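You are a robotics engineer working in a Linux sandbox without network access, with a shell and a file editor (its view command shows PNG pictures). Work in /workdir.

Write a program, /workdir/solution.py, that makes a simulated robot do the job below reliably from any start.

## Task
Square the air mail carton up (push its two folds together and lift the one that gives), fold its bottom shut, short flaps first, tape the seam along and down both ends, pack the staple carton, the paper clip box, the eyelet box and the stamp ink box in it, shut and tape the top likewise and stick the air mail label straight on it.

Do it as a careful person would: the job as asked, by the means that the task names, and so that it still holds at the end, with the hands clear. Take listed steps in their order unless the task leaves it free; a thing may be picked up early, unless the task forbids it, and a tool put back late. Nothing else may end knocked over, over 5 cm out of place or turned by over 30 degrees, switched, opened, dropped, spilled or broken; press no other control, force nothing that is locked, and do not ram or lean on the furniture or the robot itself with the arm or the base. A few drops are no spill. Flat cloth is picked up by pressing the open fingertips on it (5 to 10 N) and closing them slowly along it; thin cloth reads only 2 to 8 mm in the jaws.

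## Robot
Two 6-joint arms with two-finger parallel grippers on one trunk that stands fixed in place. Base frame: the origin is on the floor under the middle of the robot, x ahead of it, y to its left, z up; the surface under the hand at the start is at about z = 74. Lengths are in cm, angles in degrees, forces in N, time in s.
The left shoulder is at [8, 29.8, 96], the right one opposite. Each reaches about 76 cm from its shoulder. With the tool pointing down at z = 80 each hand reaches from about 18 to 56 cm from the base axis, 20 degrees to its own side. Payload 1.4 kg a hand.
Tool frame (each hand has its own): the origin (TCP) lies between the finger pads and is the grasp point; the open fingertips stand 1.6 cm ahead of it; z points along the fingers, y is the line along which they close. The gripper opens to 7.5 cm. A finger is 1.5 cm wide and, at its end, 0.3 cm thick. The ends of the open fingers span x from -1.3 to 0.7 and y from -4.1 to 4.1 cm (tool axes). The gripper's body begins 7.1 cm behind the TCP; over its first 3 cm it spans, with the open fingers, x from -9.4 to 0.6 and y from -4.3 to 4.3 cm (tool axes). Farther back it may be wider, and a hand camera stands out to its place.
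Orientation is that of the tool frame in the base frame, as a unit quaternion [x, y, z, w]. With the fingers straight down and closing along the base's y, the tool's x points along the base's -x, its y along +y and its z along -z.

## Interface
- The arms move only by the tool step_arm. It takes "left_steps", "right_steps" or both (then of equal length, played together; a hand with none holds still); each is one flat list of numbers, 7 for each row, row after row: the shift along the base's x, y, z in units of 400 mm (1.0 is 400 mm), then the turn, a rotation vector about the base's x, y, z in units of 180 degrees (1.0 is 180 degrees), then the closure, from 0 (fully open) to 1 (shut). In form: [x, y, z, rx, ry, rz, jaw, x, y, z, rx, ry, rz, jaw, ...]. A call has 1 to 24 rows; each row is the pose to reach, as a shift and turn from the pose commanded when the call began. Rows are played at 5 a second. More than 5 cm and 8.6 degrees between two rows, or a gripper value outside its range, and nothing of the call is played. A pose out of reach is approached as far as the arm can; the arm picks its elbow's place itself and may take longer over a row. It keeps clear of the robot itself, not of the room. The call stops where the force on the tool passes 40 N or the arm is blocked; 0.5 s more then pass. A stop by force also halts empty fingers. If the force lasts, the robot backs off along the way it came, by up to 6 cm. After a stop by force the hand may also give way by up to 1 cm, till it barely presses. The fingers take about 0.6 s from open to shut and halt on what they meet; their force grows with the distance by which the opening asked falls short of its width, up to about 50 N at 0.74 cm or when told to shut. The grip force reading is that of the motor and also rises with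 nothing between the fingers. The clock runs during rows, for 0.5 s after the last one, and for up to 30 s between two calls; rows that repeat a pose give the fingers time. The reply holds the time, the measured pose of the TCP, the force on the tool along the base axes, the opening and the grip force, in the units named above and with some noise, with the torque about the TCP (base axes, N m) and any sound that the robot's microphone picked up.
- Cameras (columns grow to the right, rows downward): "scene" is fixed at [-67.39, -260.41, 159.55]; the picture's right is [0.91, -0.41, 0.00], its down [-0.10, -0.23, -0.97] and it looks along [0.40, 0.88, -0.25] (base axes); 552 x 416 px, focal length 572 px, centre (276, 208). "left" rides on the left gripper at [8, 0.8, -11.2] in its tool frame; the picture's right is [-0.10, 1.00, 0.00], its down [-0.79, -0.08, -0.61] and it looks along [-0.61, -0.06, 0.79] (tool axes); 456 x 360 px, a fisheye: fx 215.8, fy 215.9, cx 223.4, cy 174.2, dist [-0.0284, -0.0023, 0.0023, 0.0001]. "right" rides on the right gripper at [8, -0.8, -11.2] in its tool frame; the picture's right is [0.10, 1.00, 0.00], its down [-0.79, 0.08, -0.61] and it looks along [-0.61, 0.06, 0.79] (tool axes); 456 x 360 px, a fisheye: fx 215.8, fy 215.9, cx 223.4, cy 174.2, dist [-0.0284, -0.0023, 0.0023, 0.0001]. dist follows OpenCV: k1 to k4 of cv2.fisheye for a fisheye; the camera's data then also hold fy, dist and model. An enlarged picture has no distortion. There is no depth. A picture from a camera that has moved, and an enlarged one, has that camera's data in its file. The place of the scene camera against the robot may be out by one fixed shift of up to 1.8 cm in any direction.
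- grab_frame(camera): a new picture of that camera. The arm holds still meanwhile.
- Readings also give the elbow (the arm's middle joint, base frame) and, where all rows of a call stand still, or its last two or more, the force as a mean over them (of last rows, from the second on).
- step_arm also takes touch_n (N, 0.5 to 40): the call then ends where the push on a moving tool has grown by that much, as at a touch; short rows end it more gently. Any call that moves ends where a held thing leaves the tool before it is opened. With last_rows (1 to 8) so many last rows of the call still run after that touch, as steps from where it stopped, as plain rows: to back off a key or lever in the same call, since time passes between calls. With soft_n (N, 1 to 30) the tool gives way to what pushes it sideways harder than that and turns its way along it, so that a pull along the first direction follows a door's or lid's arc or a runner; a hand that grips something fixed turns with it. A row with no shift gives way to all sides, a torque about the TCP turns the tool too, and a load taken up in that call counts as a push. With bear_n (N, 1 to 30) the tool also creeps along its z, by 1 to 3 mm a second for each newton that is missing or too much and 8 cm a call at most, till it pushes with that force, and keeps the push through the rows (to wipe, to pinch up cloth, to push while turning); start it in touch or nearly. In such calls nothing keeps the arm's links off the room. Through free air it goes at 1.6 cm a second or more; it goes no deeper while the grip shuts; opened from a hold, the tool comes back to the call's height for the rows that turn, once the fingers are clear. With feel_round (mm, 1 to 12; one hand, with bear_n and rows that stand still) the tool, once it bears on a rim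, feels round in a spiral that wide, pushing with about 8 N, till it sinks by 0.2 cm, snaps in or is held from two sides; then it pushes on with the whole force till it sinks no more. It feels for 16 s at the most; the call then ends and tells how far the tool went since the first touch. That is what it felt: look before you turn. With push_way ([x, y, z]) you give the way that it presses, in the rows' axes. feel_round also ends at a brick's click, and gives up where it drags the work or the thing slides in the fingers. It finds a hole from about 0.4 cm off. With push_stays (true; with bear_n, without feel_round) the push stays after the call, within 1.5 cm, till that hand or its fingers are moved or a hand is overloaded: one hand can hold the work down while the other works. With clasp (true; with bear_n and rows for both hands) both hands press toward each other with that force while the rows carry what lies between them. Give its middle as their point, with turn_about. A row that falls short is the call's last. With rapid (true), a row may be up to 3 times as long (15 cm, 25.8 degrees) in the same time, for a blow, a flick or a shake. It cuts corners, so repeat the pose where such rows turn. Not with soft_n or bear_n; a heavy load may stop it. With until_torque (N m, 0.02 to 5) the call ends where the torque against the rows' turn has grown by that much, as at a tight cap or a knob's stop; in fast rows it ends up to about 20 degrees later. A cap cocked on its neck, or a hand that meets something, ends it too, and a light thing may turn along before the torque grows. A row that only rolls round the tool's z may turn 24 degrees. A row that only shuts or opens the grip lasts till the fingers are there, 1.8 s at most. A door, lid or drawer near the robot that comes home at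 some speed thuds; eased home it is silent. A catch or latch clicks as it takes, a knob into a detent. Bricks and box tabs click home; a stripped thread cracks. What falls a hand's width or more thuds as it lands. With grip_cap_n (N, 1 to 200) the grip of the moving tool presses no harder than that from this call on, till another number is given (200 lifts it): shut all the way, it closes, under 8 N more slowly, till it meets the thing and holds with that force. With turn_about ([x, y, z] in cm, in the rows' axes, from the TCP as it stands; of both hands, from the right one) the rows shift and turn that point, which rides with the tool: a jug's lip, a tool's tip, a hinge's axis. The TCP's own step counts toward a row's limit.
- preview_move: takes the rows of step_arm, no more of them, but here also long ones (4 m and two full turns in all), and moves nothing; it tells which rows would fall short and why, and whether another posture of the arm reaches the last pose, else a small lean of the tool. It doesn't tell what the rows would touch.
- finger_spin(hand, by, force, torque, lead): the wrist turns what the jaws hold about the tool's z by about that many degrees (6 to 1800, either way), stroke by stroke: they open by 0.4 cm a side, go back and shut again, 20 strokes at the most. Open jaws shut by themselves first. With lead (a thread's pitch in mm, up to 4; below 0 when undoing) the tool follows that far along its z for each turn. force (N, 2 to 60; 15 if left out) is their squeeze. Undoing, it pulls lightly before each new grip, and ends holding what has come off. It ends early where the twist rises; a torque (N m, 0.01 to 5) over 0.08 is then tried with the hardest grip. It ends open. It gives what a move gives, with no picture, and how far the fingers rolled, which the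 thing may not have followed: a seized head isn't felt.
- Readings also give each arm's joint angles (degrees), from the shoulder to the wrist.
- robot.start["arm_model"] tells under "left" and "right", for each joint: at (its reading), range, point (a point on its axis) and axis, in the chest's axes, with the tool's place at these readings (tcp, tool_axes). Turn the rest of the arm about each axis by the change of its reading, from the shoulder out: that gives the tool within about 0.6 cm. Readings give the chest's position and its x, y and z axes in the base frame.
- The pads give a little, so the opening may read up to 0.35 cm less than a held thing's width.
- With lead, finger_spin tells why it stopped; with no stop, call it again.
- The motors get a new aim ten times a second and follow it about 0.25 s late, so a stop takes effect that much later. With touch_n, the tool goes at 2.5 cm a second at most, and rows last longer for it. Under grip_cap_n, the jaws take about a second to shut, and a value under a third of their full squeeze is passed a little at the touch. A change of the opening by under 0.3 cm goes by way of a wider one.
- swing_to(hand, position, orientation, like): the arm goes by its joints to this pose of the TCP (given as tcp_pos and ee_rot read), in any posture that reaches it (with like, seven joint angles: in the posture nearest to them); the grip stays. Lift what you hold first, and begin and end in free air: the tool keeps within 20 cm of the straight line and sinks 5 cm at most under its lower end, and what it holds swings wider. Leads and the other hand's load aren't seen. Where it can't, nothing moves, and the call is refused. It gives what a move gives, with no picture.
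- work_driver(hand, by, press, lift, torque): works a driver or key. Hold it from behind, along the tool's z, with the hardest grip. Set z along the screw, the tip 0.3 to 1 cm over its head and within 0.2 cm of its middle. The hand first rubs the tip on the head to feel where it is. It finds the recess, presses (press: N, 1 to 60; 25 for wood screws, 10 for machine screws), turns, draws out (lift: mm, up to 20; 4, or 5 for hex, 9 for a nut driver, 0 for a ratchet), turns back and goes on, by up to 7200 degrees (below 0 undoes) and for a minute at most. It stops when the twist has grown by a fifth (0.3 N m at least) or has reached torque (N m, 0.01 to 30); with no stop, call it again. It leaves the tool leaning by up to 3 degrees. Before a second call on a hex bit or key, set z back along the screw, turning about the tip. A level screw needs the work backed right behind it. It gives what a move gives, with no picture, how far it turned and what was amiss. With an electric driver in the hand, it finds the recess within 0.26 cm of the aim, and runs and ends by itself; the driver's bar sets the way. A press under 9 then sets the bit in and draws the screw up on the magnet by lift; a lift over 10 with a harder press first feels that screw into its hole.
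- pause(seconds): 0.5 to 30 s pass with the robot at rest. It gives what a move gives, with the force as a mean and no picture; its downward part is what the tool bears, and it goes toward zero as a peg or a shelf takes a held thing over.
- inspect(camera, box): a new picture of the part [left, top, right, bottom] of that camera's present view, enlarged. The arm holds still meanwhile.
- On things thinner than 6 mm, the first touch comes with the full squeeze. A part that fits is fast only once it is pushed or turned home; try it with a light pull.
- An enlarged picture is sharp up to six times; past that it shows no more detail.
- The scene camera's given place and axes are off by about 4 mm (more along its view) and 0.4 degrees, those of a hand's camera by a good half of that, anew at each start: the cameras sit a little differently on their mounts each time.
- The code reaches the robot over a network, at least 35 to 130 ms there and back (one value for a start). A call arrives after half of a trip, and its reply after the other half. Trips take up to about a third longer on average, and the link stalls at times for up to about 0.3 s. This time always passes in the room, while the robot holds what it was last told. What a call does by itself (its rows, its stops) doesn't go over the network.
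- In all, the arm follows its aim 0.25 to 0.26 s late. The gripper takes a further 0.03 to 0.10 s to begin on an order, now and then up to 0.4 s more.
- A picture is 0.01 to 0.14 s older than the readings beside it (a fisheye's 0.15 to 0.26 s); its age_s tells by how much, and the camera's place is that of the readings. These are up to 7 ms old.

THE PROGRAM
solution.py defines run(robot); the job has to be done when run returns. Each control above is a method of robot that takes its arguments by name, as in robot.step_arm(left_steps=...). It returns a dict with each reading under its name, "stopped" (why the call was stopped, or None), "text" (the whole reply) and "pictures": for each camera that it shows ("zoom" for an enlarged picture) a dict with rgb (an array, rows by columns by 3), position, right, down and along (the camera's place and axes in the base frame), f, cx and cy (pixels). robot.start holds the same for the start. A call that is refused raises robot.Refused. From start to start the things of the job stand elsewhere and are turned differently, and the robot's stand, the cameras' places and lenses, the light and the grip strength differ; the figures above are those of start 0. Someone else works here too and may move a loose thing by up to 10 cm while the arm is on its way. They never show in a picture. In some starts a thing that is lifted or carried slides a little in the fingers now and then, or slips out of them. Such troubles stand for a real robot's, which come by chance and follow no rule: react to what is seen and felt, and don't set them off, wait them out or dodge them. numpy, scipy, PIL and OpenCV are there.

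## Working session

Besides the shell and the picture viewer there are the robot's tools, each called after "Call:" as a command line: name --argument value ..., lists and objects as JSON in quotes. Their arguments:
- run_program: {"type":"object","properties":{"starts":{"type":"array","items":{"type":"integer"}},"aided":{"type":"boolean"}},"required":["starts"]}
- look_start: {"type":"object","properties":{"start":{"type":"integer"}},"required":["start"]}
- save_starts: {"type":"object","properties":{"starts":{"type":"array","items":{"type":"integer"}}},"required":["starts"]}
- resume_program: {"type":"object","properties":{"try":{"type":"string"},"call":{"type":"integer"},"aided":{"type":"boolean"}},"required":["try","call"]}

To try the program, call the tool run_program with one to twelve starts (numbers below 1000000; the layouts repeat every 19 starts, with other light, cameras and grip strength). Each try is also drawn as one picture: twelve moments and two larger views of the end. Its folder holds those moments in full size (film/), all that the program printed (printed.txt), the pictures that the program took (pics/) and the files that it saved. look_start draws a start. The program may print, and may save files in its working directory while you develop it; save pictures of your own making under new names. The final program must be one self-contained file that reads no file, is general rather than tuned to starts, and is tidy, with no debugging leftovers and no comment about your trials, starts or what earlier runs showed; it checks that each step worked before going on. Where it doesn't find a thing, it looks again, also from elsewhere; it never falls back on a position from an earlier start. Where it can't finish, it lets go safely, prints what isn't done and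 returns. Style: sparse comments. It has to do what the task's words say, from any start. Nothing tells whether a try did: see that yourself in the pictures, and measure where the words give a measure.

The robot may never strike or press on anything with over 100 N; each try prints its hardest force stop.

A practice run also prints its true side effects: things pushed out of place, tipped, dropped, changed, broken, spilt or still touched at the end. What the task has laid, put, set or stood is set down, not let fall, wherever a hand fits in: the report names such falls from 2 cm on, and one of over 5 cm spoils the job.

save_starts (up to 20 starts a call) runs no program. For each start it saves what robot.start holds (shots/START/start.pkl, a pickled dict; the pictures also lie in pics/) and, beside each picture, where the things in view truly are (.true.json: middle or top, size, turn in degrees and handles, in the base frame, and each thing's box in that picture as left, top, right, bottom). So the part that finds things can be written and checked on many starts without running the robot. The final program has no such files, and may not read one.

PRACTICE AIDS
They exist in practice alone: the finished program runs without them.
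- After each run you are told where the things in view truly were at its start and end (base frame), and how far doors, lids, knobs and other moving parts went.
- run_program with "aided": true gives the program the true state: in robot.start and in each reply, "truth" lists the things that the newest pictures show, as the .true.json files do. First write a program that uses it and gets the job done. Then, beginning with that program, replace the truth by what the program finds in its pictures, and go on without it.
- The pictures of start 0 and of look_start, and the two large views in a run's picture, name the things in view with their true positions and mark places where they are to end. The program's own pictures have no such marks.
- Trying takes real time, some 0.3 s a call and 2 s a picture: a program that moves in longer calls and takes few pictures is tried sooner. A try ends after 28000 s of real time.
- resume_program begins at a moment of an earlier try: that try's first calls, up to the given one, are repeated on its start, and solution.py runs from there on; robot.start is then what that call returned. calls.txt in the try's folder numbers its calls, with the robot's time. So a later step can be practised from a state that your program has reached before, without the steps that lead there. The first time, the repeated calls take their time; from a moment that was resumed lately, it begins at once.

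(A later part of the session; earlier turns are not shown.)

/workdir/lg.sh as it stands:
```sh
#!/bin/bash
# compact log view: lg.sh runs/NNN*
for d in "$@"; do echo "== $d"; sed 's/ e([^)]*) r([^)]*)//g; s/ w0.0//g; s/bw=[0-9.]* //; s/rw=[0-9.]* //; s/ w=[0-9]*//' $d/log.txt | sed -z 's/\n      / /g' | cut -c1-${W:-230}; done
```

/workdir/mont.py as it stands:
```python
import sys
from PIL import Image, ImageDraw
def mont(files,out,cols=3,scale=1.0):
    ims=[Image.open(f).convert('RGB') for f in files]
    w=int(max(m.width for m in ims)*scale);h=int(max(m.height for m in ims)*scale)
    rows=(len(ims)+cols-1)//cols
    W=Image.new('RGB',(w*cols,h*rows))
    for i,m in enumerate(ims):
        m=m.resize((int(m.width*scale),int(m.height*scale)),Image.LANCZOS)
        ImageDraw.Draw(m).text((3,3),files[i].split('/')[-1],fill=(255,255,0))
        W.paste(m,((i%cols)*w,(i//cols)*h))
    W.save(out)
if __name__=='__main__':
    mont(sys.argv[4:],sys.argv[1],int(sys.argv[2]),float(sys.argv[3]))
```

Call:
run_program --starts '[4,23,42,61,80,99]' --aided true

```text
start 4: the program ran to its end; ended at 31 s after 22 calls; force stops 1, the hardest at 40 N; side effects: air carton left is still touched; picture: runs/009_start4/film.png
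truly, at the start (base frame, cm): staple carton middle [28.8, 49.4, 75.5], turned -51.0 degrees; air mail carton inside top [35.5, 17.0, 81.3], turned -90.0 degrees; paper clip box middle [38.0, 52.9, 75.2], turned 113.0 degrees; eyelet box middle [51.8, 34.5, 75.4], turned 41.0 degrees; stamp ink box middle [52.1, 46.6, 75.7], turned -137.0 degrees; air mail label middle [53.5, -35.0, 81.5], turned -90.0 degrees; air mail carton back bottom flap middle [31.4, 3.0, 75.1], turned to 0.0 degrees (shut 90.0, open 0.0); air mail carton right bottom flap middle [31.8, -0.5, 74.4], turned to -0.0 degrees (shut 90.0, open 0.0); air mail carton back wall middle [40.0, 3.0, 75.1], turned to 178.0 degrees (shut 90.0, open 0.0); air mail carton front bottom flap middle [31.4, 17.0, 74.2], turned to 0.0 degrees (shut 90.0, open 0.0); air mail carton right wall middle [40.0, -0.5, 74.4], turned to 2.0 degrees (shut 90.0, open 0.0); air mail carton left bottom flap middle [31.8, 20.5, 74.8], turned to 0.0 degrees (shut 90.0, open 0.0); air mail carton left wall middle [40.0, 20.5, 74.8], turned to 2.0 degrees (shut 90.0, open 0.0); air mail carton back top flap middle [48.6, 3.0, 75.1], turned to 0.0 degrees (shut 90.0, open 0.0); air mail carton front top flap middle [48.6, 17.0, 74.2], turned to 0.0 degrees (shut 90.0, open 0.0); air mail carton left top flap middle [48.2, 20.5, 74.8], turned to 0.0 degrees (shut 90.0, open 0.0)
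truly, at the end (base frame, cm): staple carton middle [28.8, 49.4, 75.5], turned -51.0 degrees; air mail carton inside top [35.4, 17.5, 81.3], turned -89.0 degrees; paper clip box middle [38.0, 52.9, 75.2], turned 113.0 degrees; eyelet box middle [52.0, 35.6, 75.4], turned 39.0 degrees; stamp ink box middle [52.1, 46.6, 75.7], turned -137.0 degrees; air mail label middle [53.5, -35.0, 81.5], turned -90.0 degrees; air mail carton left wall middle [39.8, 21.1, 74.8], turned to 2.0 degrees (shut 90.0, open 0.0); air mail carton left bottom flap middle [31.5, 21.0, 74.8], turned to 0.0 degrees (shut 90.0, open 0.0); air mail carton back wall middle [40.1, 3.6, 75.1], turned to 178.0 degrees (shut 90.0, open 0.0); air mail carton left top flap middle [48.0, 21.3, 74.8], turned to 0.0 degrees (shut 90.0, open 0.0); air mail carton front bottom flap middle [31.2, 17.5, 74.2], turned to 0.0 degrees (shut 90.0, open 0.0); air mail carton right wall middle [40.1, 0.1, 74.4], turned to 2.0 degrees (shut 90.0, open 0.0); air mail carton back bottom flap middle [31.4, 3.5, 75.1], turned to 0.0 degrees (shut 90.0, open 0.0); air mail carton back top flap middle [48.7, 3.8, 75.1], turned to 0.0 degrees (shut 90.0, open 0.0); air mail carton right bottom flap middle [31.9, 0.0, 74.4], turned to -0.0 degrees (shut 90.0, open 0.0); air mail carton right top flap middle [48.3, 0.2, 74.4], turned to 0.0 degrees (shut 90.0, open 0.0)
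truly, parts that move: air mail carton back bottom flap turns from 90 (shut) to 0 (open) degrees: 0 at the start, 0 to 0 on the way, 0 at the end; air mail carton right bottom flap turns from 90 (shut) to 0 (open) degrees: -0 at the start, -0 to -0 on the way, -0 at the end; air mail carton back wall turns from 90 (shut) to 0 (open) degrees: 178 at the start, 178 to 178 on the way, 178 at the end; air mail carton front bottom flap turns from 90 (shut) to 0 (open) degrees: 0 at the start, 0 to 0 on the way, 0 at the end; air mail carton right wall turns from 90 (shut) to 0 (open) degrees: 2 at the start, 2 to 2 on the way, 2 at the end; air mail carton left bottom flap turns from 90 (shut) to 0 (open) degrees: 0 at the start, 0 to 0 on the way, 0 at the end; air mail carton left wall turns from 90 (shut) to 0 (open) degrees: 2 at the start, 2 to 2 on the way, 2 at the end; air mail carton back top flap turns from 90 (shut) to 0 (open) degrees: 0 at the start, 0 to 0 on the way, 0 at the end

start 23: the program ran to its end; ended at 93 s after 46 calls; force stops 0; side effects: air carton right is still touched; air carton back is still touched; picture: runs/009_start23/film.png
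truly, at the start (base frame, cm): staple carton middle [28.8, 49.4, 75.5], turned -51.0 degrees; air mail carton inside top [35.5, 17.0, 81.3], turned -90.0 degrees; paper clip box middle [38.0, 52.9, 75.2], turned 113.0 degrees; eyelet box middle [51.8, 34.5, 75.4], turned 41.0 degrees; stamp ink box middle [52.1, 46.6, 75.7], turned -137.0 degrees; air mail label middle [53.5, -35.0, 81.5], turned -90.0 degrees; air mail carton back bottom flap middle [31.4, 3.0, 75.1], turned to 0.0 degrees (shut 90.0, open 0.0); air mail carton right bottom flap middle [31.8, -0.5, 74.4], turned to -0.0 degrees (shut 90.0, open 0.0); air mail carton back wall middle [40.0, 3.0, 75.1], turned to 178.0 degrees (shut 90.0, open 0.0); air mail carton left bottom flap middle [31.8, 20.5, 74.8], turned to 0.0 degrees (shut 90.0, open 0.0); air mail carton right wall middle [40.0, -0.5, 74.4], turned to 2.0 degrees (shut 90.0, open 0.0); air mail carton front bottom flap middle [31.4, 17.0, 74.2], turned to 0.0 degrees (shut 90.0, open 0.0); air mail carton left wall middle [40.0, 20.5, 74.8], turned to 2.0 degrees (shut 90.0, open 0.0); air mail carton back top flap middle [48.6, 3.0, 75.1], turned to 0.0 degrees (shut 90.0, open 0.0); air mail carton front top flap middle [48.6, 17.0, 74.2], turned to 0.0 degrees (shut 90.0, open 0.0); air mail carton left top flap middle [48.2, 20.5, 74.8], turned to 0.0 degrees (shut 90.0, open 0.0)
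truly, at the end (base frame, cm): air mail carton middle [38.6, 14.4, 74.2], turned -92.0 degrees; staple carton middle [28.8, 49.4, 75.5], turned -51.0 degrees; air mail carton inside top [34.2, 14.6, 81.3], turned -92.0 degrees; paper clip box middle [38.0, 52.9, 75.2], turned 113.0 degrees; eyelet box middle [53.0, 40.5, 75.4], turned 22.0 degrees; air mail label middle [53.5, -35.0, 81.5], turned -90.0 degrees; air mail carton right wall middle [38.5, 8.8, 79.4], turned to 135.0 degrees (shut 90.0, open 0.0); air mail carton right top flap middle [46.7, 8.5, 79.4], turned to 0.0 degrees (shut 90.0, open 0.0); air mail carton right bottom flap middle [30.2, 9.0, 79.4], turned to -0.0 degrees (shut 90.0, open 0.0); air mail carton back wall middle [38.9, 24.4, 84.4], turned to 45.0 degrees (shut 90.0, open 0.0); air mail carton front top flap middle [47.3, 14.2, 74.2], turned to 0.1 degrees (shut 90.0, open 0.0); air mail carton back top flap middle [47.6, 24.1, 84.4], turned to 0.0 degrees (shut 90.0, open 0.0); air mail carton front bottom flap middle [30.0, 14.7, 74.2], turned to 0.2 degrees (shut 90.0, open 0.0); air mail carton back bottom flap middle [30.3, 24.6, 84.4], turned to 0.0 degrees (shut 90.0, open 0.0); air mail carton left wall middle [39.1, 30.0, 79.2], turned to 135.0 degrees (shut 90.0, open 0.0); air mail carton left top flap middle [47.4, 29.7, 79.2], turned to 1.2 degrees (shut 90.0, open 0.0)
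truly, parts that move: air mail carton back bottom flap turns from 90 (shut) to 0 (open) degrees: 0 at the start, 0 to 0 on the way, 0 at the end; air mail carton right bottom flap turns from 90 (shut) to 0 (open) degrees: -0 at the start, -0 to -0 on the way, -0 at the end; air mail carton back wall turns from 90 (shut) to 0 (open) degrees: 178 at the start, 45 to 178 on the way, 45 at the end; air mail carton left bottom flap turns from 90 (shut) to 0 (open) degrees: 0 at the start, 0 to 0 on the way, -0 at the end; air mail carton right wall turns from 90 (shut) to 0 (open) degrees: 2 at the start, 2 to 135 on the way, 135 at the end; air mail carton front bottom flap turns from 90 (shut) to 0 (open) degrees: 0 at the start, 0 to 0.2 on the way, 0.2 at the end; air mail carton left wall turns from 90 (shut) to 0 (open) degrees: 2 at the start, 2 to 135 on the way, 135 at the end; air mail carton back top flap turns from 90 (shut) to 0 (open) degrees: 0 at the start, 0 to 0 on the way, 0 at the end

start 42: the program ran to its end; ended at 99 s after 48 calls; force stops 0; side effects: air carton back is still touched; picture: runs/009_start42/film.png
truly, at the start (base frame, cm): staple carton middle [28.8, 49.4, 75.5], turned -51.0 degrees; air mail carton inside top [35.5, 17.0, 81.3], turned -90.0 degrees; paper clip box middle [38.0, 52.9, 75.2], turned 113.0 degrees; eyelet box middle [51.8, 34.5, 75.4], turned 41.0 degrees; stamp ink box middle [52.1, 46.6, 75.7], turned -137.0 degrees; air mail label middle [53.5, -35.0, 81.5], turned -90.0 degrees; air mail carton back bottom flap middle [31.4, 3.0, 75.1], turned to 0.0 degrees (shut 90.0, open 0.0); air mail carton right bottom flap middle [31.8, -0.5, 74.4], turned to -0.0 degrees (shut 90.0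, open 0.0); air mail carton back wall middle [40.0, 3.0, 75.1], turned to 178.0 degrees (shut 90.0, open 0.0); air mail carton left bottom flap middle [31.8, 20.5, 74.8], turned to 0.0 degrees (shut 90.0, open 0.0); air mail carton right wall middle [40.0, -0.5, 74.4], turned to 2.0 degrees (shut 90.0, open 0.0); air mail carton left wall middle [40.0, 20.5, 74.8], turned to 2.0 degrees (shut 90.0, open 0.0); air mail carton front bottom flap middle [31.4, 17.0, 74.2], turned to 0.0 degrees (shut 90.0, open 0.0); air mail carton left top flap middle [48.2, 20.5, 74.8], turned to 0.0 degrees (shut 90.0, open 0.0); air mail carton back top flap middle [48.6, 3.0, 75.1], turned to 0.0 degrees (shut 90.0, open 0.0); blue tape gun middle [39.9, -21.6, 76.9], turned 10.0 degrees
truly, at the end (base frame, cm): air mail carton middle [39.8, 23.7, 74.2], turned -94.0 degrees; staple carton middle [28.8, 49.4, 75.5], turned -51.0 degrees; air mail carton inside top [35.4, 24.1, 81.3], turned -94.0 degrees; paper clip box middle [38.0, 52.9, 75.2], turned 113.0 degrees; eyelet box middle [52.8, 40.9, 75.4], turned 37.0 degrees; air mail label middle [53.5, -35.0, 81.5], turned -90.0 degrees; air mail carton right wall middle [39.1, 15.3, 81.1], turned to 108.4 degrees (shut 90.0, open 0.0); air mail carton left wall middle [40.8, 36.6, 81.0], turned to 108.4 degrees (shut 90.0, open 0.0); air mail carton right top flap middle [47.4, 14.7, 81.0], turned to -0.0 degrees (shut 90.0, open 0.0); air mail carton back wall middle [40.2, 28.2, 87.8], turned to 71.6 degrees (shut 90.0, open 0.0); air mail carton left bottom flap middle [32.6, 37.2, 81.0], turned to -0.0 degrees (shut 90.0, open 0.0); air mail carton right bottom flap middle [30.9, 15.9, 81.0], turned to -0.0 degrees (shut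 90.0, open 0.0); air mail carton left top flap middle [49.0, 35.9, 81.0], turned to 1.3 degrees (shut 90.0, open 0.0); air mail carton back top flap middle [48.8, 27.5, 87.8], turned to 0.0 degrees (shut 90.0, open 0.0); air mail carton back bottom flap middle [31.5, 28.8, 87.8], turned to 0.0 degrees (shut 90.0, open 0.0); air mail carton front top flap middle [48.4, 23.1, 74.2], turned to 0.2 degrees (shut 90.0, open 0.0)
truly, parts that move: air mail carton back bottom flap turns from 90 (shut) to 0 (open) degrees: 0 at the start, 0 to 0 on the way, 0 at the end; air mail carton right bottom flap turns from 90 (shut) to 0 (open) degrees: -0 at the start, -0 to -0 on the way, -0 at the end; air mail carton back wall turns from 90 (shut) to 0 (open) degrees: 178 at the start, 45 to 178 on the way, 71.6 at the end; air mail carton left bottom flap turns from 90 (shut) to 0 (open) degrees: 0 at the start, 0 to 0 on the way, -0 at the end; air mail carton right wall turns from 90 (shut) to 0 (open) degrees: 2 at the start, 2 to 135 on the way, 108.4 at the end; air mail carton left wall turns from 90 (shut) to 0 (open) degrees: 2 at the start, 2 to 135 on the way, 108.4 at the end; air mail carton front bottom flap turns from 90 (shut) to 0 (open) degrees: 0 at the start, 0 to 0.1 on the way, 0.1 at the end; air mail carton left top flap turns from 90 (shut) to 0 (open) degrees: 0 at the start, 0 to 3.7 on the way, 1.3 at the end

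start 61: the program ran to its end; ended at 68 s after 48 calls; force stops 0; side effects: air carton left is still touched; picture: runs/009_start61/film.png
truly, at the start (base frame, cm): staple carton middle [28.8, 49.4, 75.5], turned -51.0 degrees; air mail carton inside top [35.5, 17.0, 81.3], turned -90.0 degrees; paper clip box middle [38.0, 52.9, 75.2], turned 113.0 degrees; eyelet box middle [51.8, 34.5, 75.4], turned 41.0 degrees; stamp ink box middle [52.1, 46.6, 75.7], turned -137.0 degrees; air mail label middle [53.5, -35.0, 81.5], turned -90.0 degrees; air mail carton back bottom flap middle [31.4, 3.0, 75.1], turned to 0.0 degrees (shut 90.0, open 0.0); air mail carton right bottom flap middle [31.8, -0.5, 74.4], turned to -0.0 degrees (shut 90.0, open 0.0); air mail carton back wall middle [40.0, 3.0, 75.1], turned to 178.0 degrees (shut 90.0, open 0.0); air mail carton right wall middle [40.0, -0.5, 74.4], turned to 2.0 degrees (shut 90.0, open 0.0); air mail carton front bottom flap middle [31.4, 17.0, 74.2], turned to 0.0 degrees (shut 90.0, open 0.0); air mail carton left bottom flap middle [31.8, 20.5, 74.8], turned to 0.0 degrees (shut 90.0, open 0.0); air mail carton back top flap middle [48.6, 3.0, 75.1], turned to 0.0 degrees (shut 90.0, open 0.0); air mail carton left wall middle [40.0, 20.5, 74.8], turned to 2.0 degrees (shut 90.0, open 0.0); blue tape gun middle [39.9, -21.6, 76.9], turned 10.0 degrees; air mail carton left top flap middle [48.2, 20.5, 74.8], turned to 0.0 degrees (shut 90.0, open 0.0)
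truly, at the end (base frame, cm): staple carton middle [28.8, 49.4, 75.5], turned -51.0 degrees; air mail carton inside top [35.5, 17.0, 81.3], turned -90.0 degrees; paper clip box middle [38.0, 52.9, 75.2], turned 113.0 degrees; eyelet box middle [51.8, 34.5, 75.4], turned 41.0 degrees; stamp ink box middle [52.1, 46.6, 75.7], turned -137.0 degrees; air mail label middle [53.5, -35.0, 81.5], turned -90.0 degrees; air mail carton left wall middle [40.0, 20.5, 74.8], turned to 2.0 degrees (shut 90.0, open 0.0); air mail carton left bottom flap middle [31.8, 20.5, 74.8], turned to 0.0 degrees (shut 90.0, open 0.0); air mail carton front bottom flap middle [31.4, 17.0, 74.2], turned to 0.1 degrees (shut 90.0, open 0.0); air mail carton left top flap middle [48.2, 20.5, 74.8], turned to 0.0 degrees (shut 90.0, open 0.0); air mail carton front top flap middle [48.6, 17.0, 74.2], turned to 0.0 degrees (shut 90.0, open 0.0); air mail carton right top flap middle [48.2, -0.5, 74.4], turned to -0.0 degrees (shut 90.0, open 0.0); air mail carton back top flap middle [48.6, 3.0, 75.1], turned to 0.0 degrees (shut 90.0, open 0.0); air mail carton back wall middle [40.0, 3.0, 75.1], turned to 178.0 degrees (shut 90.0, open 0.0); air mail carton back bottom flap middle [31.4, 3.0, 75.1], turned to 0.0 degrees (shut 90.0, open 0.0); air mail carton right wall middle [40.0, -0.5, 74.4], turned to 2.0 degrees (shut 90.0, open 0.0)
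truly, parts that move: air mail carton back bottom flap turns from 90 (shut) to 0 (open) degrees: 0 at the start, 0 to 0 on the way, 0 at the end; air mail carton right bottom flap turns from 90 (shut) to 0 (open) degrees: -0 at the start, -0 to -0 on the way, -0 at the end; air mail carton back wall turns from 90 (shut) to 0 (open) degrees: 178 at the start, 178 to 178 on the way, 178 at the end; air mail carton right wall turns from 90 (shut) to 0 (open) degrees: 2 at the start, 2 to 2 on the way, 2 at the end; air mail carton front bottom flap turns from 90 (shut) to 0 (open) degrees: 0 at the start, 0 to 0.1 on the way, 0.1 at the end; air mail carton left bottom flap turns from 90 (shut) to 0 (open) degrees: 0 at the start, 0 to 0 on the way, 0 at the end; air mail carton back top flap turns from 90 (shut) to 0 (open) degrees: 0 at the start, 0 to 0 on the way, 0 at the end; air mail carton left wall turns from 90 (shut) to 0 (open) degrees: 2 at the start, 2 to 2 on the way, 2 at the end

start 80: the program crashed; ended at 0 s after 0 calls; force stops 0; side effects: none; picture: runs/009_start80/film.png
truly, at the start (base frame, cm): staple carton middle [28.8, 49.4, 75.5], turned -51.0 degrees; air mail carton inside top [35.5, 17.0, 81.3], turned -90.0 degrees; paper clip box middle [38.0, 52.9, 75.2], turned 113.0 degrees; eyelet box middle [51.8, 34.5, 75.4], turned 41.0 degrees; stamp ink box middle [52.1, 46.6, 75.7], turned -137.0 degrees; air mail label middle [53.5, -35.0, 81.5], turned -90.0 degrees; air mail carton back bottom flap middle [31.4, 3.0, 75.1], turned to 0.0 degrees (shut 90.0, open 0.0); air mail carton right bottom flap middle [31.8, -0.5, 74.4], turned to -0.0 degrees (shut 90.0, open 0.0); air mail carton back wall middle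 [40.0, 3.0, 75.1], turned to 178.0 degrees (shut 90.0, open 0.0); air mail carton right wall middle [40.0, -0.5, 74.4], turned to 2.0 degrees (shut 90.0, open 0.0); air mail carton left bottom flap middle [31.8, 20.5, 74.8], turned to 0.0 degrees (shut 90.0, open 0.0); air mail carton front bottom flap middle [31.4, 17.0, 74.2], turned to 0.0 degrees (shut 90.0, open 0.0); air mail carton left wall middle [40.0, 20.5, 74.8], turned to 2.0 degrees (shut 90.0, open 0.0); air mail carton back top flap middle [48.6, 3.0, 75.1], turned to 0.0 degrees (shut 90.0, open 0.0); air mail carton right top flap middle [48.2, -0.5, 74.4], turned to -0.0 degrees (shut 90.0, open 0.0); air mail carton left top flap middle [48.2, 20.5, 74.8], turned to 0.0 degrees (shut 90.0, open 0.0)
truly, at the end (base frame, cm): staple carton middle [28.8, 49.4, 75.5], turned -51.0 degrees; air mail carton inside top [35.5, 17.0, 81.3], turned -90.0 degrees; paper clip box middle [38.0, 52.9, 75.2], turned 113.0 degrees; eyelet box middle [51.8, 34.5, 75.4], turned 41.0 degrees; stamp ink box middle [52.1, 46.6, 75.7], turned -137.0 degrees; air mail label middle [53.5, -35.0, 81.5], turned -90.0 degrees; air mail carton back bottom flap middle [31.4, 3.0, 75.1], turned to 0.0 degrees (shut 90.0, open 0.0); air mail carton right bottom flap middle [31.8, -0.5, 74.4], turned to -0.0 degrees (shut 90.0, open 0.0); air mail carton back wall middle [40.0, 3.0, 75.1], turned to 178.0 degrees (shut 90.0, open 0.0); air mail carton right wall middle [40.0, -0.5, 74.4], turned to 2.0 degrees (shut 90.0, open 0.0); air mail carton left bottom flap middle [31.8, 20.5, 74.8], turned to 0.0 degrees (shut 90.0, open 0.0); air mail carton front bottom flap middle [31.4, 17.0, 74.2], turned to 0.0 degrees (shut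 90.0, open 0.0); air mail carton left wall middle [40.0, 20.5, 74.8], turned to 2.0 degrees (shut 90.0, open 0.0); air mail carton back top flap middle [48.6, 3.0, 75.1], turned to 0.0 degrees (shut 90.0, open 0.0); air mail carton right top flap middle [48.2, -0.5, 74.4], turned to -0.0 degrees (shut 90.0, open 0.0); air mail carton left top flap middle [48.2, 20.5, 74.8], turned to 0.0 degrees (shut 90.0, open 0.0)
truly, parts that move: air mail carton back bottom flap turns from 90 (shut) to 0 (open) degrees: 0 at the start, 0 to 0 on the way, 0 at the end; air mail carton right bottom flap turns from 90 (shut) to 0 (open) degrees: -0 at the start, -0 to -0 on the way, -0 at the end; air mail carton back wall turns from 90 (shut) to 0 (open) degrees: 178 at the start, 178 to 178 on the way, 178 at the end; air mail carton right wall turns from 90 (shut) to 0 (open) degrees: 2 at the start, 2 to 2 on the way, 2 at the end; air mail carton left bottom flap turns from 90 (shut) to 0 (open) degrees: 0 at the start, 0 to 0 on the way, 0 at the end; air mail carton front bottom flap turns from 90 (shut) to 0 (open) degrees: 0 at the start, 0 to 0 on the way, 0 at the end; air mail carton left wall turns from 90 (shut) to 0 (open) degrees: 2 at the start, 2 to 2 on the way, 2 at the end; air mail carton back top flap turns from 90 (shut) to 0 (open) degrees: 0 at the start, 0 to 0 on the way, 0 at the end
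Traceback (most recent call last):
  File "solution.py", line 454, in run
    else: gun_exp(A, k - 3)
          ~~~~~~~^^^^^^^^^^
  File "solution.py", line 407, in gun_exp
    G = gun_truth(A)
  File "solution.py", line 329, in gun_truth
    t = A.robot.truth["blue tape gun"]
        ~~~~~~~~~~~~~^^^^^^^^^^^^^^^^^
KeyError: 'blue tape gun'

start 99: the program crashed; ended at 0 s after 0 calls; force stops 0; side effects: none; picture: runs/009_start99/film.png
truly, at the start (base frame, cm): staple carton middle [28.8, 49.4, 75.5], turned -51.0 degrees; air mail carton inside top [35.5, 17.0, 81.3], turned -90.0 degrees; paper clip box middle [38.0, 52.9, 75.2], turned 113.0 degrees; eyelet box middle [51.8, 34.5, 75.4], turned 41.0 degrees; stamp ink box middle [52.1, 46.6, 75.7], turned -137.0 degrees; air mail label middle [53.5, -35.0, 81.5], turned -90.0 degrees; air mail carton back bottom flap middle [31.4, 3.0, 75.1], turned to 0.0 degrees (shut 90.0, open 0.0); air mail carton right bottom flap middle [31.8, -0.5, 74.4], turned to -0.0 degrees (shut 90.0, open 0.0); air mail carton back wall middle [40.0, 3.0, 75.1], turned to 178.0 degrees (shut 90.0, open 0.0); air mail carton right wall middle [40.0, -0.5, 74.4], turned to 2.0 degrees (shut 90.0, open 0.0); air mail carton front bottom flap middle [31.4, 17.0, 74.2], turned to 0.0 degrees (shut 90.0, open 0.0); air mail carton left bottom flap middle [31.8, 20.5, 74.8], turned to 0.0 degrees (shut 90.0, open 0.0); air mail carton left wall middle [40.0, 20.5, 74.8], turned to 2.0 degrees (shut 90.0, open 0.0); air mail carton back top flap middle [48.6, 3.0, 75.1], turned to 0.0 degrees (shut 90.0, open 0.0); air mail carton front top flap middle [48.6, 17.0, 74.2], turned to 0.0 degrees (shut 90.0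, open 0.0); air mail carton left top flap middle [48.2, 20.5, 74.8], turned to 0.0 degrees (shut 90.0, open 0.0)
truly, at the end (base frame, cm): staple carton middle [28.8, 49.4, 75.5], turned -51.0 degrees; air mail carton inside top [35.5, 17.0, 81.3], turned -90.0 degrees; paper clip box middle [38.0, 52.9, 75.2], turned 113.0 degrees; eyelet box middle [51.8, 34.5, 75.4], turned 41.0 degrees; stamp ink box middle [52.1, 46.6, 75.7], turned -137.0 degrees; air mail label middle [53.5, -35.0, 81.5], turned -90.0 degrees; air mail carton back bottom flap middle [31.4, 3.0, 75.1], turned to 0.0 degrees (shut 90.0, open 0.0); air mail carton right bottom flap middle [31.8, -0.5, 74.4], turned to -0.0 degrees (shut 90.0, open 0.0); air mail carton back wall middle [40.0, 3.0, 75.1], turned to 178.0 degrees (shut 90.0, open 0.0); air mail carton right wall middle [40.0, -0.5, 74.4], turned to 2.0 degrees (shut 90.0, open 0.0); air mail carton front bottom flap middle [31.4, 17.0, 74.2], turned to 0.0 degrees (shut 90.0, open 0.0); air mail carton left bottom flap middle [31.8, 20.5, 74.8], turned to 0.0 degrees (shut 90.0, open 0.0); air mail carton left wall middle [40.0, 20.5, 74.8], turned to 2.0 degrees (shut 90.0, open 0.0); air mail carton back top flap middle [48.6, 3.0, 75.1], turned to 0.0 degrees (shut 90.0, open 0.0); air mail carton front top flap middle [48.6, 17.0, 74.2], turned to 0.0 degrees (shut 90.0, open 0.0); air mail carton left top flap middle [48.2, 20.5, 74.8], turned to 0.0 degrees (shut 90.0, open 0.0)
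truly, parts that move: air mail carton back bottom flap turns from 90 (shut) to 0 (open) degrees: 0 at the start, 0 to 0 on the way, 0 at the end; air mail carton right bottom flap turns from 90 (shut) to 0 (open) degrees: -0 at the start, -0 to -0 on the way, -0 at the end; air mail carton back wall turns from 90 (shut) to 0 (open) degrees: 178 at the start, 178 to 178 on the way, 178 at the end; air mail carton right wall turns from 90 (shut) to 0 (open) degrees: 2 at the start, 2 to 2 on the way, 2 at the end; air mail carton front bottom flap turns from 90 (shut) to 0 (open) degrees: 0 at the start, 0 to 0 on the way, 0 at the end; air mail carton left bottom flap turns from 90 (shut) to 0 (open) degrees: 0 at the start, 0 to 0 on the way, 0 at the end; air mail carton left wall turns from 90 (shut) to 0 (open) degrees: 2 at the start, 2 to 2 on the way, 2 at the end; air mail carton back top flap turns from 90 (shut) to 0 (open) degrees: 0 at the start, 0 to 0 on the way, 0 at the end
Traceback (most recent call last):
  File "solution.py", line 454, in run
    else: gun_exp(A, k - 3)
          ~~~~~~~^^^^^^^^^^
  File "solution.py", line 407, in gun_exp
    G = gun_truth(A)
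  File "solution.py", line 329, in gun_truth
    t = A.robot.truth["blue tape gun"]
        ~~~~~~~~~~~~~^^^^^^^^^^^^^^^^^
KeyError: 'blue tape gun'
```

```bash
cd /workdir && W=170 ./lg.sh runs/009_start{4,23,42} | sed 's/| inside \[[^]]*\]//g'; cat runs/009_start61/log.txt | cut -c1-200; python3 mont.py pics/m.png 4 0.8 runs/009_start61/s_*.png
```

```text
== runs/009_start4
[8] t=13 table | l p(39.3 35.3 75.2) F(1 0 0)
[10] t=16 table | r p(40.2 -6.0 75.8) F(0 -1 -0) w0.6
[13] t=21 pre | l p(39.6 34.2 75.2) F(-0 6 4) | r p(40.2 -2.3 77.0) F(-1 -4 -0) w0.6 lw=2.0  -92.0 
off [ 0.   -0.23  2.05]
[15] t=23 a8 | l p(39.5 33.7 75.1) F(1 3 3) | r p(39.9 1.8 80.5) F(-1 0 -0) w0.6 lw=2.0  -92.0 
[16] t=24 a14 | l p(39.2 33.1 75.1) F(1 3 3) | r p(39.8 2.6 82.1) F(-0 0 -1) w0.6 lw=2.0  -91.0 
[17] t=25 a20 | l p(39.2 33.0 75.1) F(0 3 4) | r p(39.6 3.1 83.5) F(-1 -0 -1) w0.6 lw=2.0  -91.0 
[18] t=26 a26 | l p(39.2 33.0 75.1) F(1 3 3) | r p(39.4 3.4 84.5) F(-0 -1 -1) w0.6 lw=2.0  -91.0 
[19] t=28 a35 | l p(39.2 33.0 75.1) F(-1 2 4) | r p(39.4 4.0 85.6) F(0 -1 -1) w0.6 lw=2.0  -91.0 
   [21 step_arm] STOP stopped in row 5 (left hand): the force on the tool passed its limit at 40 N (the readings are from after the stop); the commanded pose is now the m
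[21] t=29 F20 | l p(38.7 31.8 75.5) F(2 5 5) | r p(39.1 5.3 86.4) F(1 1 -0) w0.6 lw=2.0  -90.0 
[22] t=31 F25 | l p(38.4 29.7 75.2) F(-1 0 1) | r p(38.5 7.0 87.5) F(1 0 -1) w0.6 lw=2.0  -89.0 
== runs/009_start23
[8] t=13 table | l p(39.5 34.8 75.3) F(-1 -0 -0)
[10] t=16 table | r p(40.2 -5.9 75.8) F(1 -0 1) w0.4
[13] t=21 pre | l p(39.7 34.0 75.2) F(1 10 7) | r p(40.0 -2.9 76.2) F(-1 -6 -1) w0.3 lw=2.0  -91.0 
off [ 0.   -0.69  1.33]
[15] t=23 a8 | l p(39.6 34.1 75.1) F(0 9 7) | r p(39.9 -2.6 77.3) F(0 -11 0) w0.3 lw=2.6  -92.0 
[16] t=24 a14 | l p(39.6 34.2 75.2) F(0 11 7) | r p(39.9 -2.1 78.8) F(0 -14 -1) w0.3 lw=12.4  -91.0 
[17] t=25 a20 | l p(39.6 34.2 75.2) F(-1 10 8) | r p(39.8 -1.7 80.3) F(0 -13 2) w0.3 lw=18.7  -92.0 
[18] t=26 a26 | l p(39.6 34.2 75.2) F(-0 10 7) | r p(39.8 -1.1 81.9) F(-1 -12 2) w0.3 lw=25.9  -92.0 
[19] t=28 a35 | l p(39.5 34.3 75.1) F(-0 9 9) | r p(39.9 0.5 84.5) F(-3 -12 4) w0.4 lw=38.8  -91.0 
[21] t=29 fork | l p(39.6 34.4 75.2) F(1 7 6) | r p(40.0 3.0 86.7) F(-1 -7 6) w2.0 lw=56.9  -91.0 0
[22] t=31 a60 | l p(39.6 34.5 75.2) F(0 4 6) | r p(40.0 5.3 88.2) F(-3 -5 2) w2.0 lw=68.4  -91.0 0
[23] t=32 a75 | l p(39.6 34.5 75.2) F(0 4 7) | r p(40.0 8.8 89.2) F(-3 -3 2) w2.0 lw=83.6  -91.0 1
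[24] t=34 a90 | l p(39.6 34.5 75.2) F(0 4 7) | r p(39.9 12.6 89.4) F(-1 -1 2) w2.0 lw=99.1  -91.0 1
[25] t=35 a98 | l p(39.6 34.5 75.2) F(0 5 6) | r p(39.9 13.9 89.2) F(-3 -6 2) w2.0 lt=4.3 lw=104.8  -93.0 1
   [28 step_arm] left hand out of reach, approached as far as the arm can: row 6 (row 6: joint 4 at its end (1 is at the shoulder); short by 2.4 cm and 0.0 degrees)
[28] t=39 left off | l p(39.6 45.7 84.2) F(-4 -2 -0) | r p(39.9 14.7 88.7) F(-1 -1 6) w2.0 lt=1.2 lw=107.9  -93.0 0
[29] t=41 top120 | r p(40.0 18.8 86.7) F(-2 -1 3) w2.0 lt=1.8 lw=127.9  -93.0 0 lt=1.4 lw=72.3  -93.0 0 lt=1.4 lw=72
   [35 step_arm] left hand out of reach, approached as far as the arm can: row 6 (row 6: joint 4 at its end (1 is at the shoulder); short by 3.6 cm and 0.0 degrees)
[36] t=62 top135 | r p(40.2 21.2 85.7) F(-3 -5 8) w2.0 lt=1.5 lw=135.0  -93.0 0 lt=1.3 lw=84.7  -93.0 0 lt=1.3 lw=84
   [42 step_arm] right hand out of reach, approached as far as the arm can: row 12 (row 12: the arm is stretched; short by 0.8 cm and 0.0 degrees)
[42] t=80 top150 | r p(40.4 22.3 85.8) F(0 -3 10) w2.0 lt=1.5 lw=135.0  -94.0 0 lw=126.1  -89.0 0 lw=126.0 | inside 
== runs/009_start42
[8] t=12 table | l p(39.9 34.7 75.3) F(-0 0 1)
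[10] t=16 table | r p(40.0 -5.9 76.0) F(0 -0 0) w1.0
[13] t=21 pre | l p(40.0 34.0 75.2) F(0 11 7) | r p(39.8 -3.1 76.2) F(-1 -7 0) w0.9 lw=2.0  -91.0 
off [ 0.   -0.84  1.35]
[15] t=23 a8 | l p(40.0 34.2 75.2) F(-2 9 9) | r p(39.6 -2.8 77.2) F(-0 -12 -0) w0.9 lw=2.0  -91.0 
[16] t=24 a14 | l p(40.1 34.3 75.2) F(-1 12 9) | r p(39.7 -2.5 78.6) F(-0 -13 -1) w0.9 lw=2.0  -91.0 
[17] t=26 a20 | l p(40.1 34.3 75.2) F(-0 12 9) | r p(39.6 -2.3 79.8) F(-0 -13 1) w0.9 lw=2.0  -91.0 
[18] t=27 a26 | l p(40.1 34.3 75.2) F(-0 12 9) | r p(39.5 -2.1 80.9) F(0 -14 1) w0.9 lw=2.0  -91.0 
[19] t=28 a35 | l p(40.1 34.9 75.2) F(2 12 10) | r p(39.7 -1.1 82.6) F(-1 -14 2) w0.9 lw=2.0  -91.0 
[21] t=30 F20 | l p(40.1 34.8 75.2) F(-1 17 11) | r p(39.8 -0.9 82.8) F(-1 -19 3) w0.9 lw=2.0  -91.0 
[22] t=32 F25 | l p(40.2 33.9 75.2) F(0 15 8) | r p(39.2 5.5 88.2) F(-1 -8 5) w1.0 lw=69.2  -93.0 
[23] t=34 fork | l p(40.2 33.5 75.2) F(-0 3 6) | r p(39.2 4.8 88.1) F(-2 -4 5) w2.0 lw=71.5  -93.0 
[24] t=35 a60 | l p(40.2 33.6 75.2) F(0 2 6) | r p(39.7 5.7 88.6) F(-3 -4 3) w2.0 lw=74.5  -93.0 
[25] t=37 a75 | l p(40.2 33.6 75.2) F(1 2 5) | r p(39.9 8.9 89.3) F(-2 -4 2) w2.0 lw=88.2  -93.0 
[26] t=38 a90 | l p(40.2 33.6 75.2) F(1 2 6) | r p(39.9 12.3 89.2) F(-2 -3 1) w2.0 lw=102.5  -93.0 
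[27] t=40 a98 | l p(40.2 33.6 75.2) F(1 2 5) | r p(39.9 13.6 88.9) F(-3 -5 1) w2.0 lt=3.6 lw=108.7  -93.0 
   [30 step_arm] left hand out of reach, approached as far as the arm can: row 6 (row 6: joint 4 at its end (1 is at the shoulder); short by 2.5 cm and 0.0 degrees)
[30] t=43 left off | l p(40.0 45.7 84.1) F(2 0 1) | r p(39.8 14.4 88.0) F(-2 -1 6) w2.0 lt=1.1 lw=116.2  -94.0 0
[31] t=46 top120 | r p(39.6 18.3 85.7) F(-3 -3 3) w2.0 lt=1.1 lw=135.0  -94.0 0 lt=1.1 lw=79.7  -94.0 0 lt=1.1 lw=79
   [37 step_arm] left hand out of reach, approached as far as the arm can: row 5 (row 5: joint 4 at its end (1 is at the shoulder); short by 0.5 cm and 0.0 degrees)
[38] t=66 top135 | r p(40.2 19.9 85.7) F(-3 -5 7) w2.0 lt=1.2 lw=135.0  -94.0 0 lt=1.3 lw=84.2  -94.0 0 lt=1.3 lw=84
[44] t=85 top150 | r p(40.8 23.5 85.6) F(-1 -6 13) w2.0 lt=1.4 lw=135.0  -94.0 0 lt=1.3 lw=91.8  -94.0 0 lt=1.3 lw=9
[3] t=5 w=6 at | r p(31.5 -25.0 76.7) e(0.1 -0.2 0.3) r(0 -0 0) F(1 0 1) w5.5
[4] t=6 w=9 gripped | r p(31.4 -25.0 76.6) e(-0.0 -0.1 0.2) r(0 -0 1) F(-0 0 1) w2.2
[5] t=8 w=13 lifted | r p(29.7 -25.3 80.4) e(-1.8 -0.5 -1.0) r(-0 4 0) F(0 -0 -5) w2.2
{'name': 'blue tape gun', 'centre': [38.2, -22.4, 80.0], 'size': [30.7, 12.5, 5.8], 'yaw': 8.0, 'tilt': 4, 'foot_top_z': [76.0, 84.1], 'handles': [[29.2, -25.4, 80.7]]}
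   [7 step_arm] STOP stopped in row 7 (right hand): the held thing left the tool; the commanded pose is now the measured one
[8] t=12 w=19 down | r p(27.7 -20.9 76.8) e(0.7 0.1 0.4) r(0 -1 0) F(1 0 1) w0.0
{'name': 'blue tape gun', 'centre': [37.7, -23.5, 76.9], 'size': [30.7, 12.5, 5.8], 'yaw': 10.0, 'tilt': 0, 'foot_top_z': [74.0, 79.8], 'handles': [[28.8, -26.9, 76.9]]}
-59.98
   [13 step_arm] right hand out of reach, approached as far as the arm can: row 11 (row 11: joint 6 at its end (1 is at the shoulder); short by 0.7 cm and 9.0 degrees)
   [14 step_arm] right hand out of reach, approached as far as the arm can: row 1 (row 1: joint 6 at its end (1 is at the shoulder); short by 0.5 cm and 7.0 degrees)
   [15 step_arm] right hand out of reach, approached as far as the arm can: row 1 (row 1: joint 6 at its end (1 is at the shoulder); short by 1.5 cm and 7.0 degrees)
[16] t=24 w=36 gripped | r p(30.7 -23.8 87.0) e(-0.0 -0.0 -0.0) r(0 -0 0) F(1 1 -0) w0.0
{'name': 'blue tape gun', 'centre': [37.7, -23.5, 76.9], 'size': [30.7, 12.5, 5.8], 'yaw': 10.0, 'tilt': 0, 'foot_top_z': [74.0, 79.8], 'handles': [[28.8, -26.9, 76.9]]}
[18] t=27 w=40 lifted | r p(30.6 -23.9 98.4) e(-0.2 -0.1 -0.6) r(-0 0 0) F(-0 0 -1) w0.0
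{'name': 'blue tape gun', 'centre': [37.7, -23.5, 76.9], 'size': [30.7, 12.5, 5.8], 'yaw': 10.0, 'tilt': 0, 'foot_top_z': [74.0, 79.8], 'handles': [[28.8, -26.9, 76.9]]}
[22] t=33 w=49 over | r p(51.1 -4.2 98.7) e(0.0 -0.0 -0.1) r(-0 -0 -0) F(1 -0 1) w0.0
{'name': 'blue tape gun', 'centre': [37.7, -23.5, 76.9], 'size': [30.7, 12.5, 5.8], 'yaw': 10.0, 'tilt': 0, 'foot_top_z': [74.0, 79.8], 'handles': [[28.8, -26.9, 76.9]]}
[26] t=41 w=61 touch | r p(51.1 -4.2 91.5) e(-0.0 0.0 -0.3) r(-0 -0 -0) F(-0 -0 1) w0.0
[27] t=42 w=63 press | r p(51.1 -4.2 90.9) e(-0.0 0.0 -0.6) r(-0 1 -0) F(-1 -0 1) w0.0
[29] t=45 w=67 run | r p(48.0 -2.5 90.0) e(-0.0 0.0 -1.5) r(-0 1 0) F(2 0 -1) w0.0
[30] t=47 w=70 run | r p(45.0 -0.7 90.0) e(-0.0 0.1 -1.5) r(-1 1 0) F(1 0 -1) w0.0
[31] t=49 w=73 run | r p(42.1 1.1 90.0) e(0.0 0.1 -1.5) r(-1 1 0) F(1 0 -1) w0.0
[32] t=51 w=77 run | r p(39.0 2.9 90.1) e(0.0 0.1 -1.4) r(-1 1 0) F(1 0 -1) w0.0
['air mail label', 'back bottom flap', 'back top flap', 'back wall', 'eyelet box', 'front bottom flap', 'inside', 'left bottom flap', 'left top flap', 'left wall', 'paper clip box', 'right bottom flap
[34] t=52 w=80 up | r p(39.0 2.9 92.5) e(0.1 0.1 -1.0) r(0 0 0) F(1 0 -1) w0.0
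[35] t=54 w=83 up | r p(38.9 2.8 94.3) e(-0.1 0.0 -1.2) r(-0 1 0) F(1 -0 -2) w0.0
[36] t=56 w=85 up | r p(38.6 2.7 96.0) e(-0.4 -0.1 -1.5) r(-0 1 0) F(-0 -0 -1) w0.0
[37] t=57 w=87 up | r p(38.7 2.7 98.0) e(-0.3 -0.1 -1.5) r(-0 1 0) F(0 -0 -2) w0.0
[39] t=60 w=93 th-30 | r p(46.5 -1.7 94.5) e(-0.4 0.1 -0.7) r(-0 0 0) F(-2 -0 1) w0.0
[41] t=62 w=97 th-60 | r p(51.9 -4.6 86.4) e(-0.1 0.1 -0.6) r(-0 1 0) F(-2 -0 1) w0.0
   [43 step_arm] the right forearm leant on something, up to 24 N
[43] t=65 w=101 th-80 | r p(54.4 -4.7 84.9) e(1.3 0.7 4.6) r(1 -6 0) F(-2 0 7) w0.0
   [45 step_arm] STOP stopped in row 4 (right hand): the arm was blocked (forearm on something outside); the commanded pose is now the measured one
   [45 step_arm] the right forearm leant on something, up to 46 N
   [45 step_arm] hardest press of base, trunk or arm so far: 46 N
[45] t=66 w=104 th-100 | r p(56.2 -4.1 87.0) e(0.0 0.0 0.0) r(0 0 0) F(-2 -0 9) w0.0
   [47 step_arm] the right forearm leant on something, up to 36 N
   [47 step_arm] hardest press of base, trunk or arm so far: 46 N
[47] t=68 w=107 away | r p(53.6 -2.8 92.5) e(0.0 -0.1 -0.5) r(-0 0 0) F(1 0 -1) w0.0
```

View /workdir/pics/m.png

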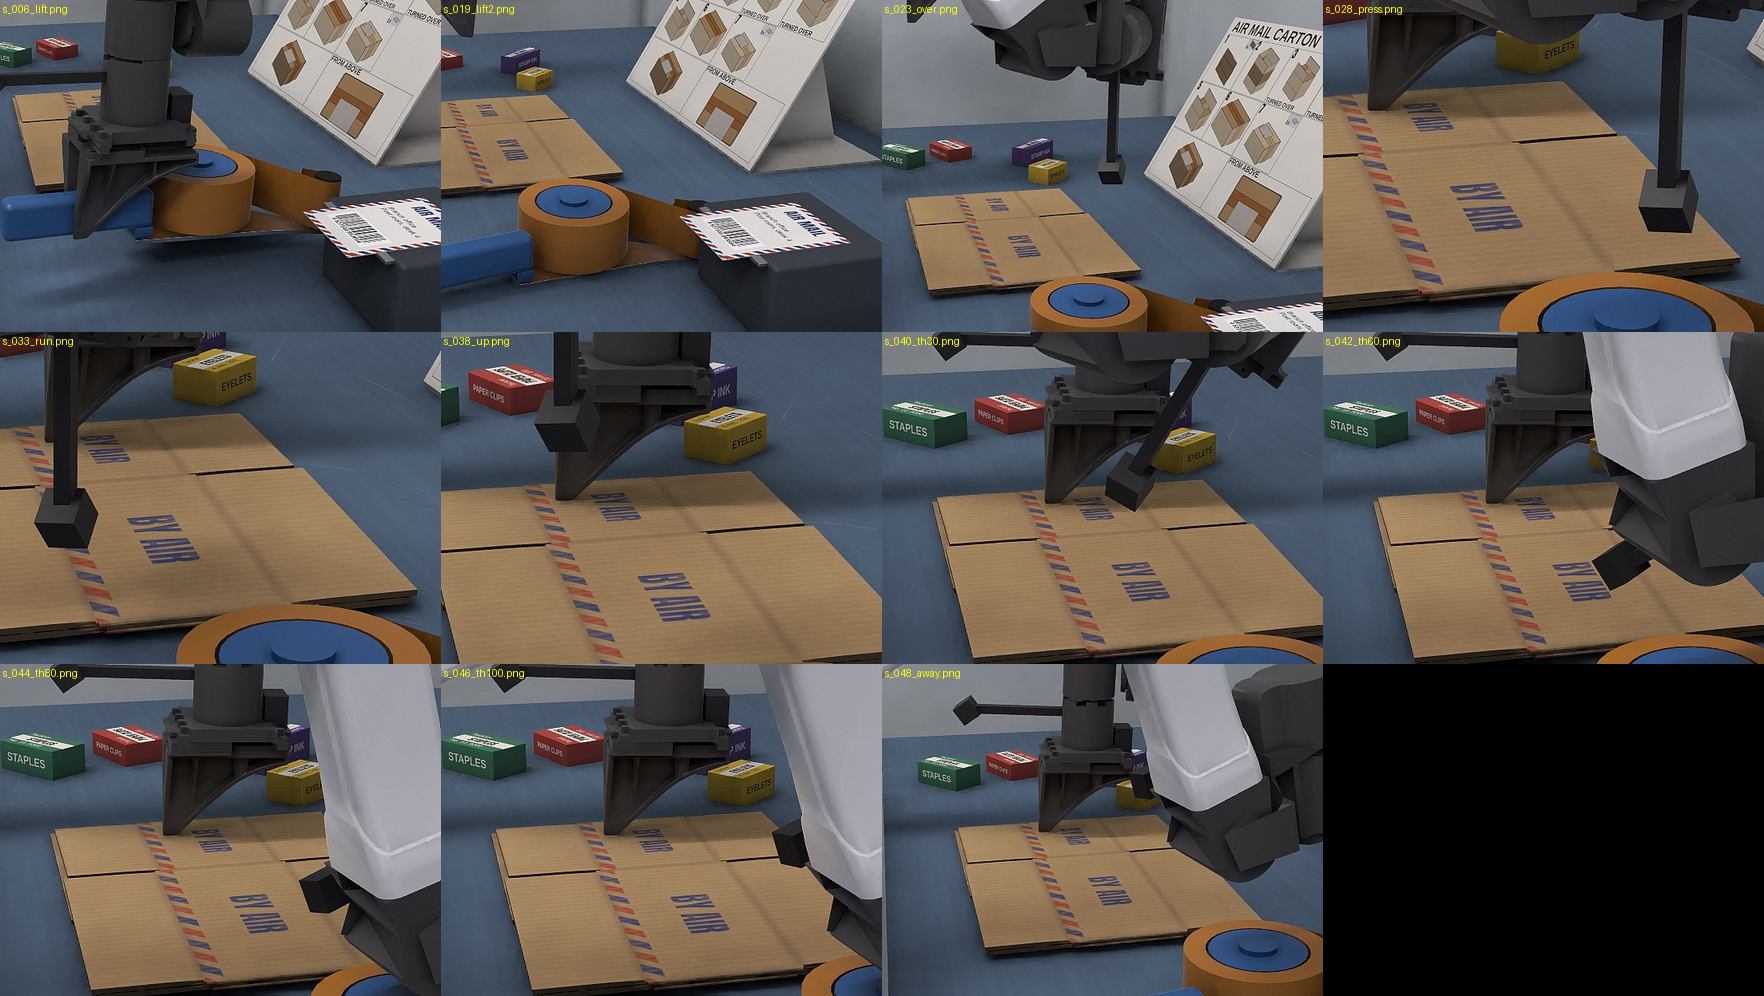

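```bash
cd /workdir && ls runs/009_start61/film; head -9 runs/009_start61/calls.txt | tr '\n' ';'; python3 mont.py pics/m.png 4 0.8 $(ls runs/009_start61/film/* | head -4) runs/009_start4/s_*pre.png runs/009_start23/s_*pre.png runs/009_start42/s_*pre.png runs/009_start23/s_*a135.png
```

```text
00_0s.png
01_5s.png
02_12s.png
03_21s.png
04_24s.png
05_31s.png
06_38s.png
07_45s.png
08_51s.png
09_63s.png
10_68s.png
11_68s.png
1 2.2 s step_arm;2 3.4 s step_arm;3 5.2 s step_arm;4 6.4 s step_arm;5 8.2 s step_arm;6 8.3 s inspect;7 10.1 s step_arm;8 12.1 s step_arm;9 13.3 s step_arm;
```

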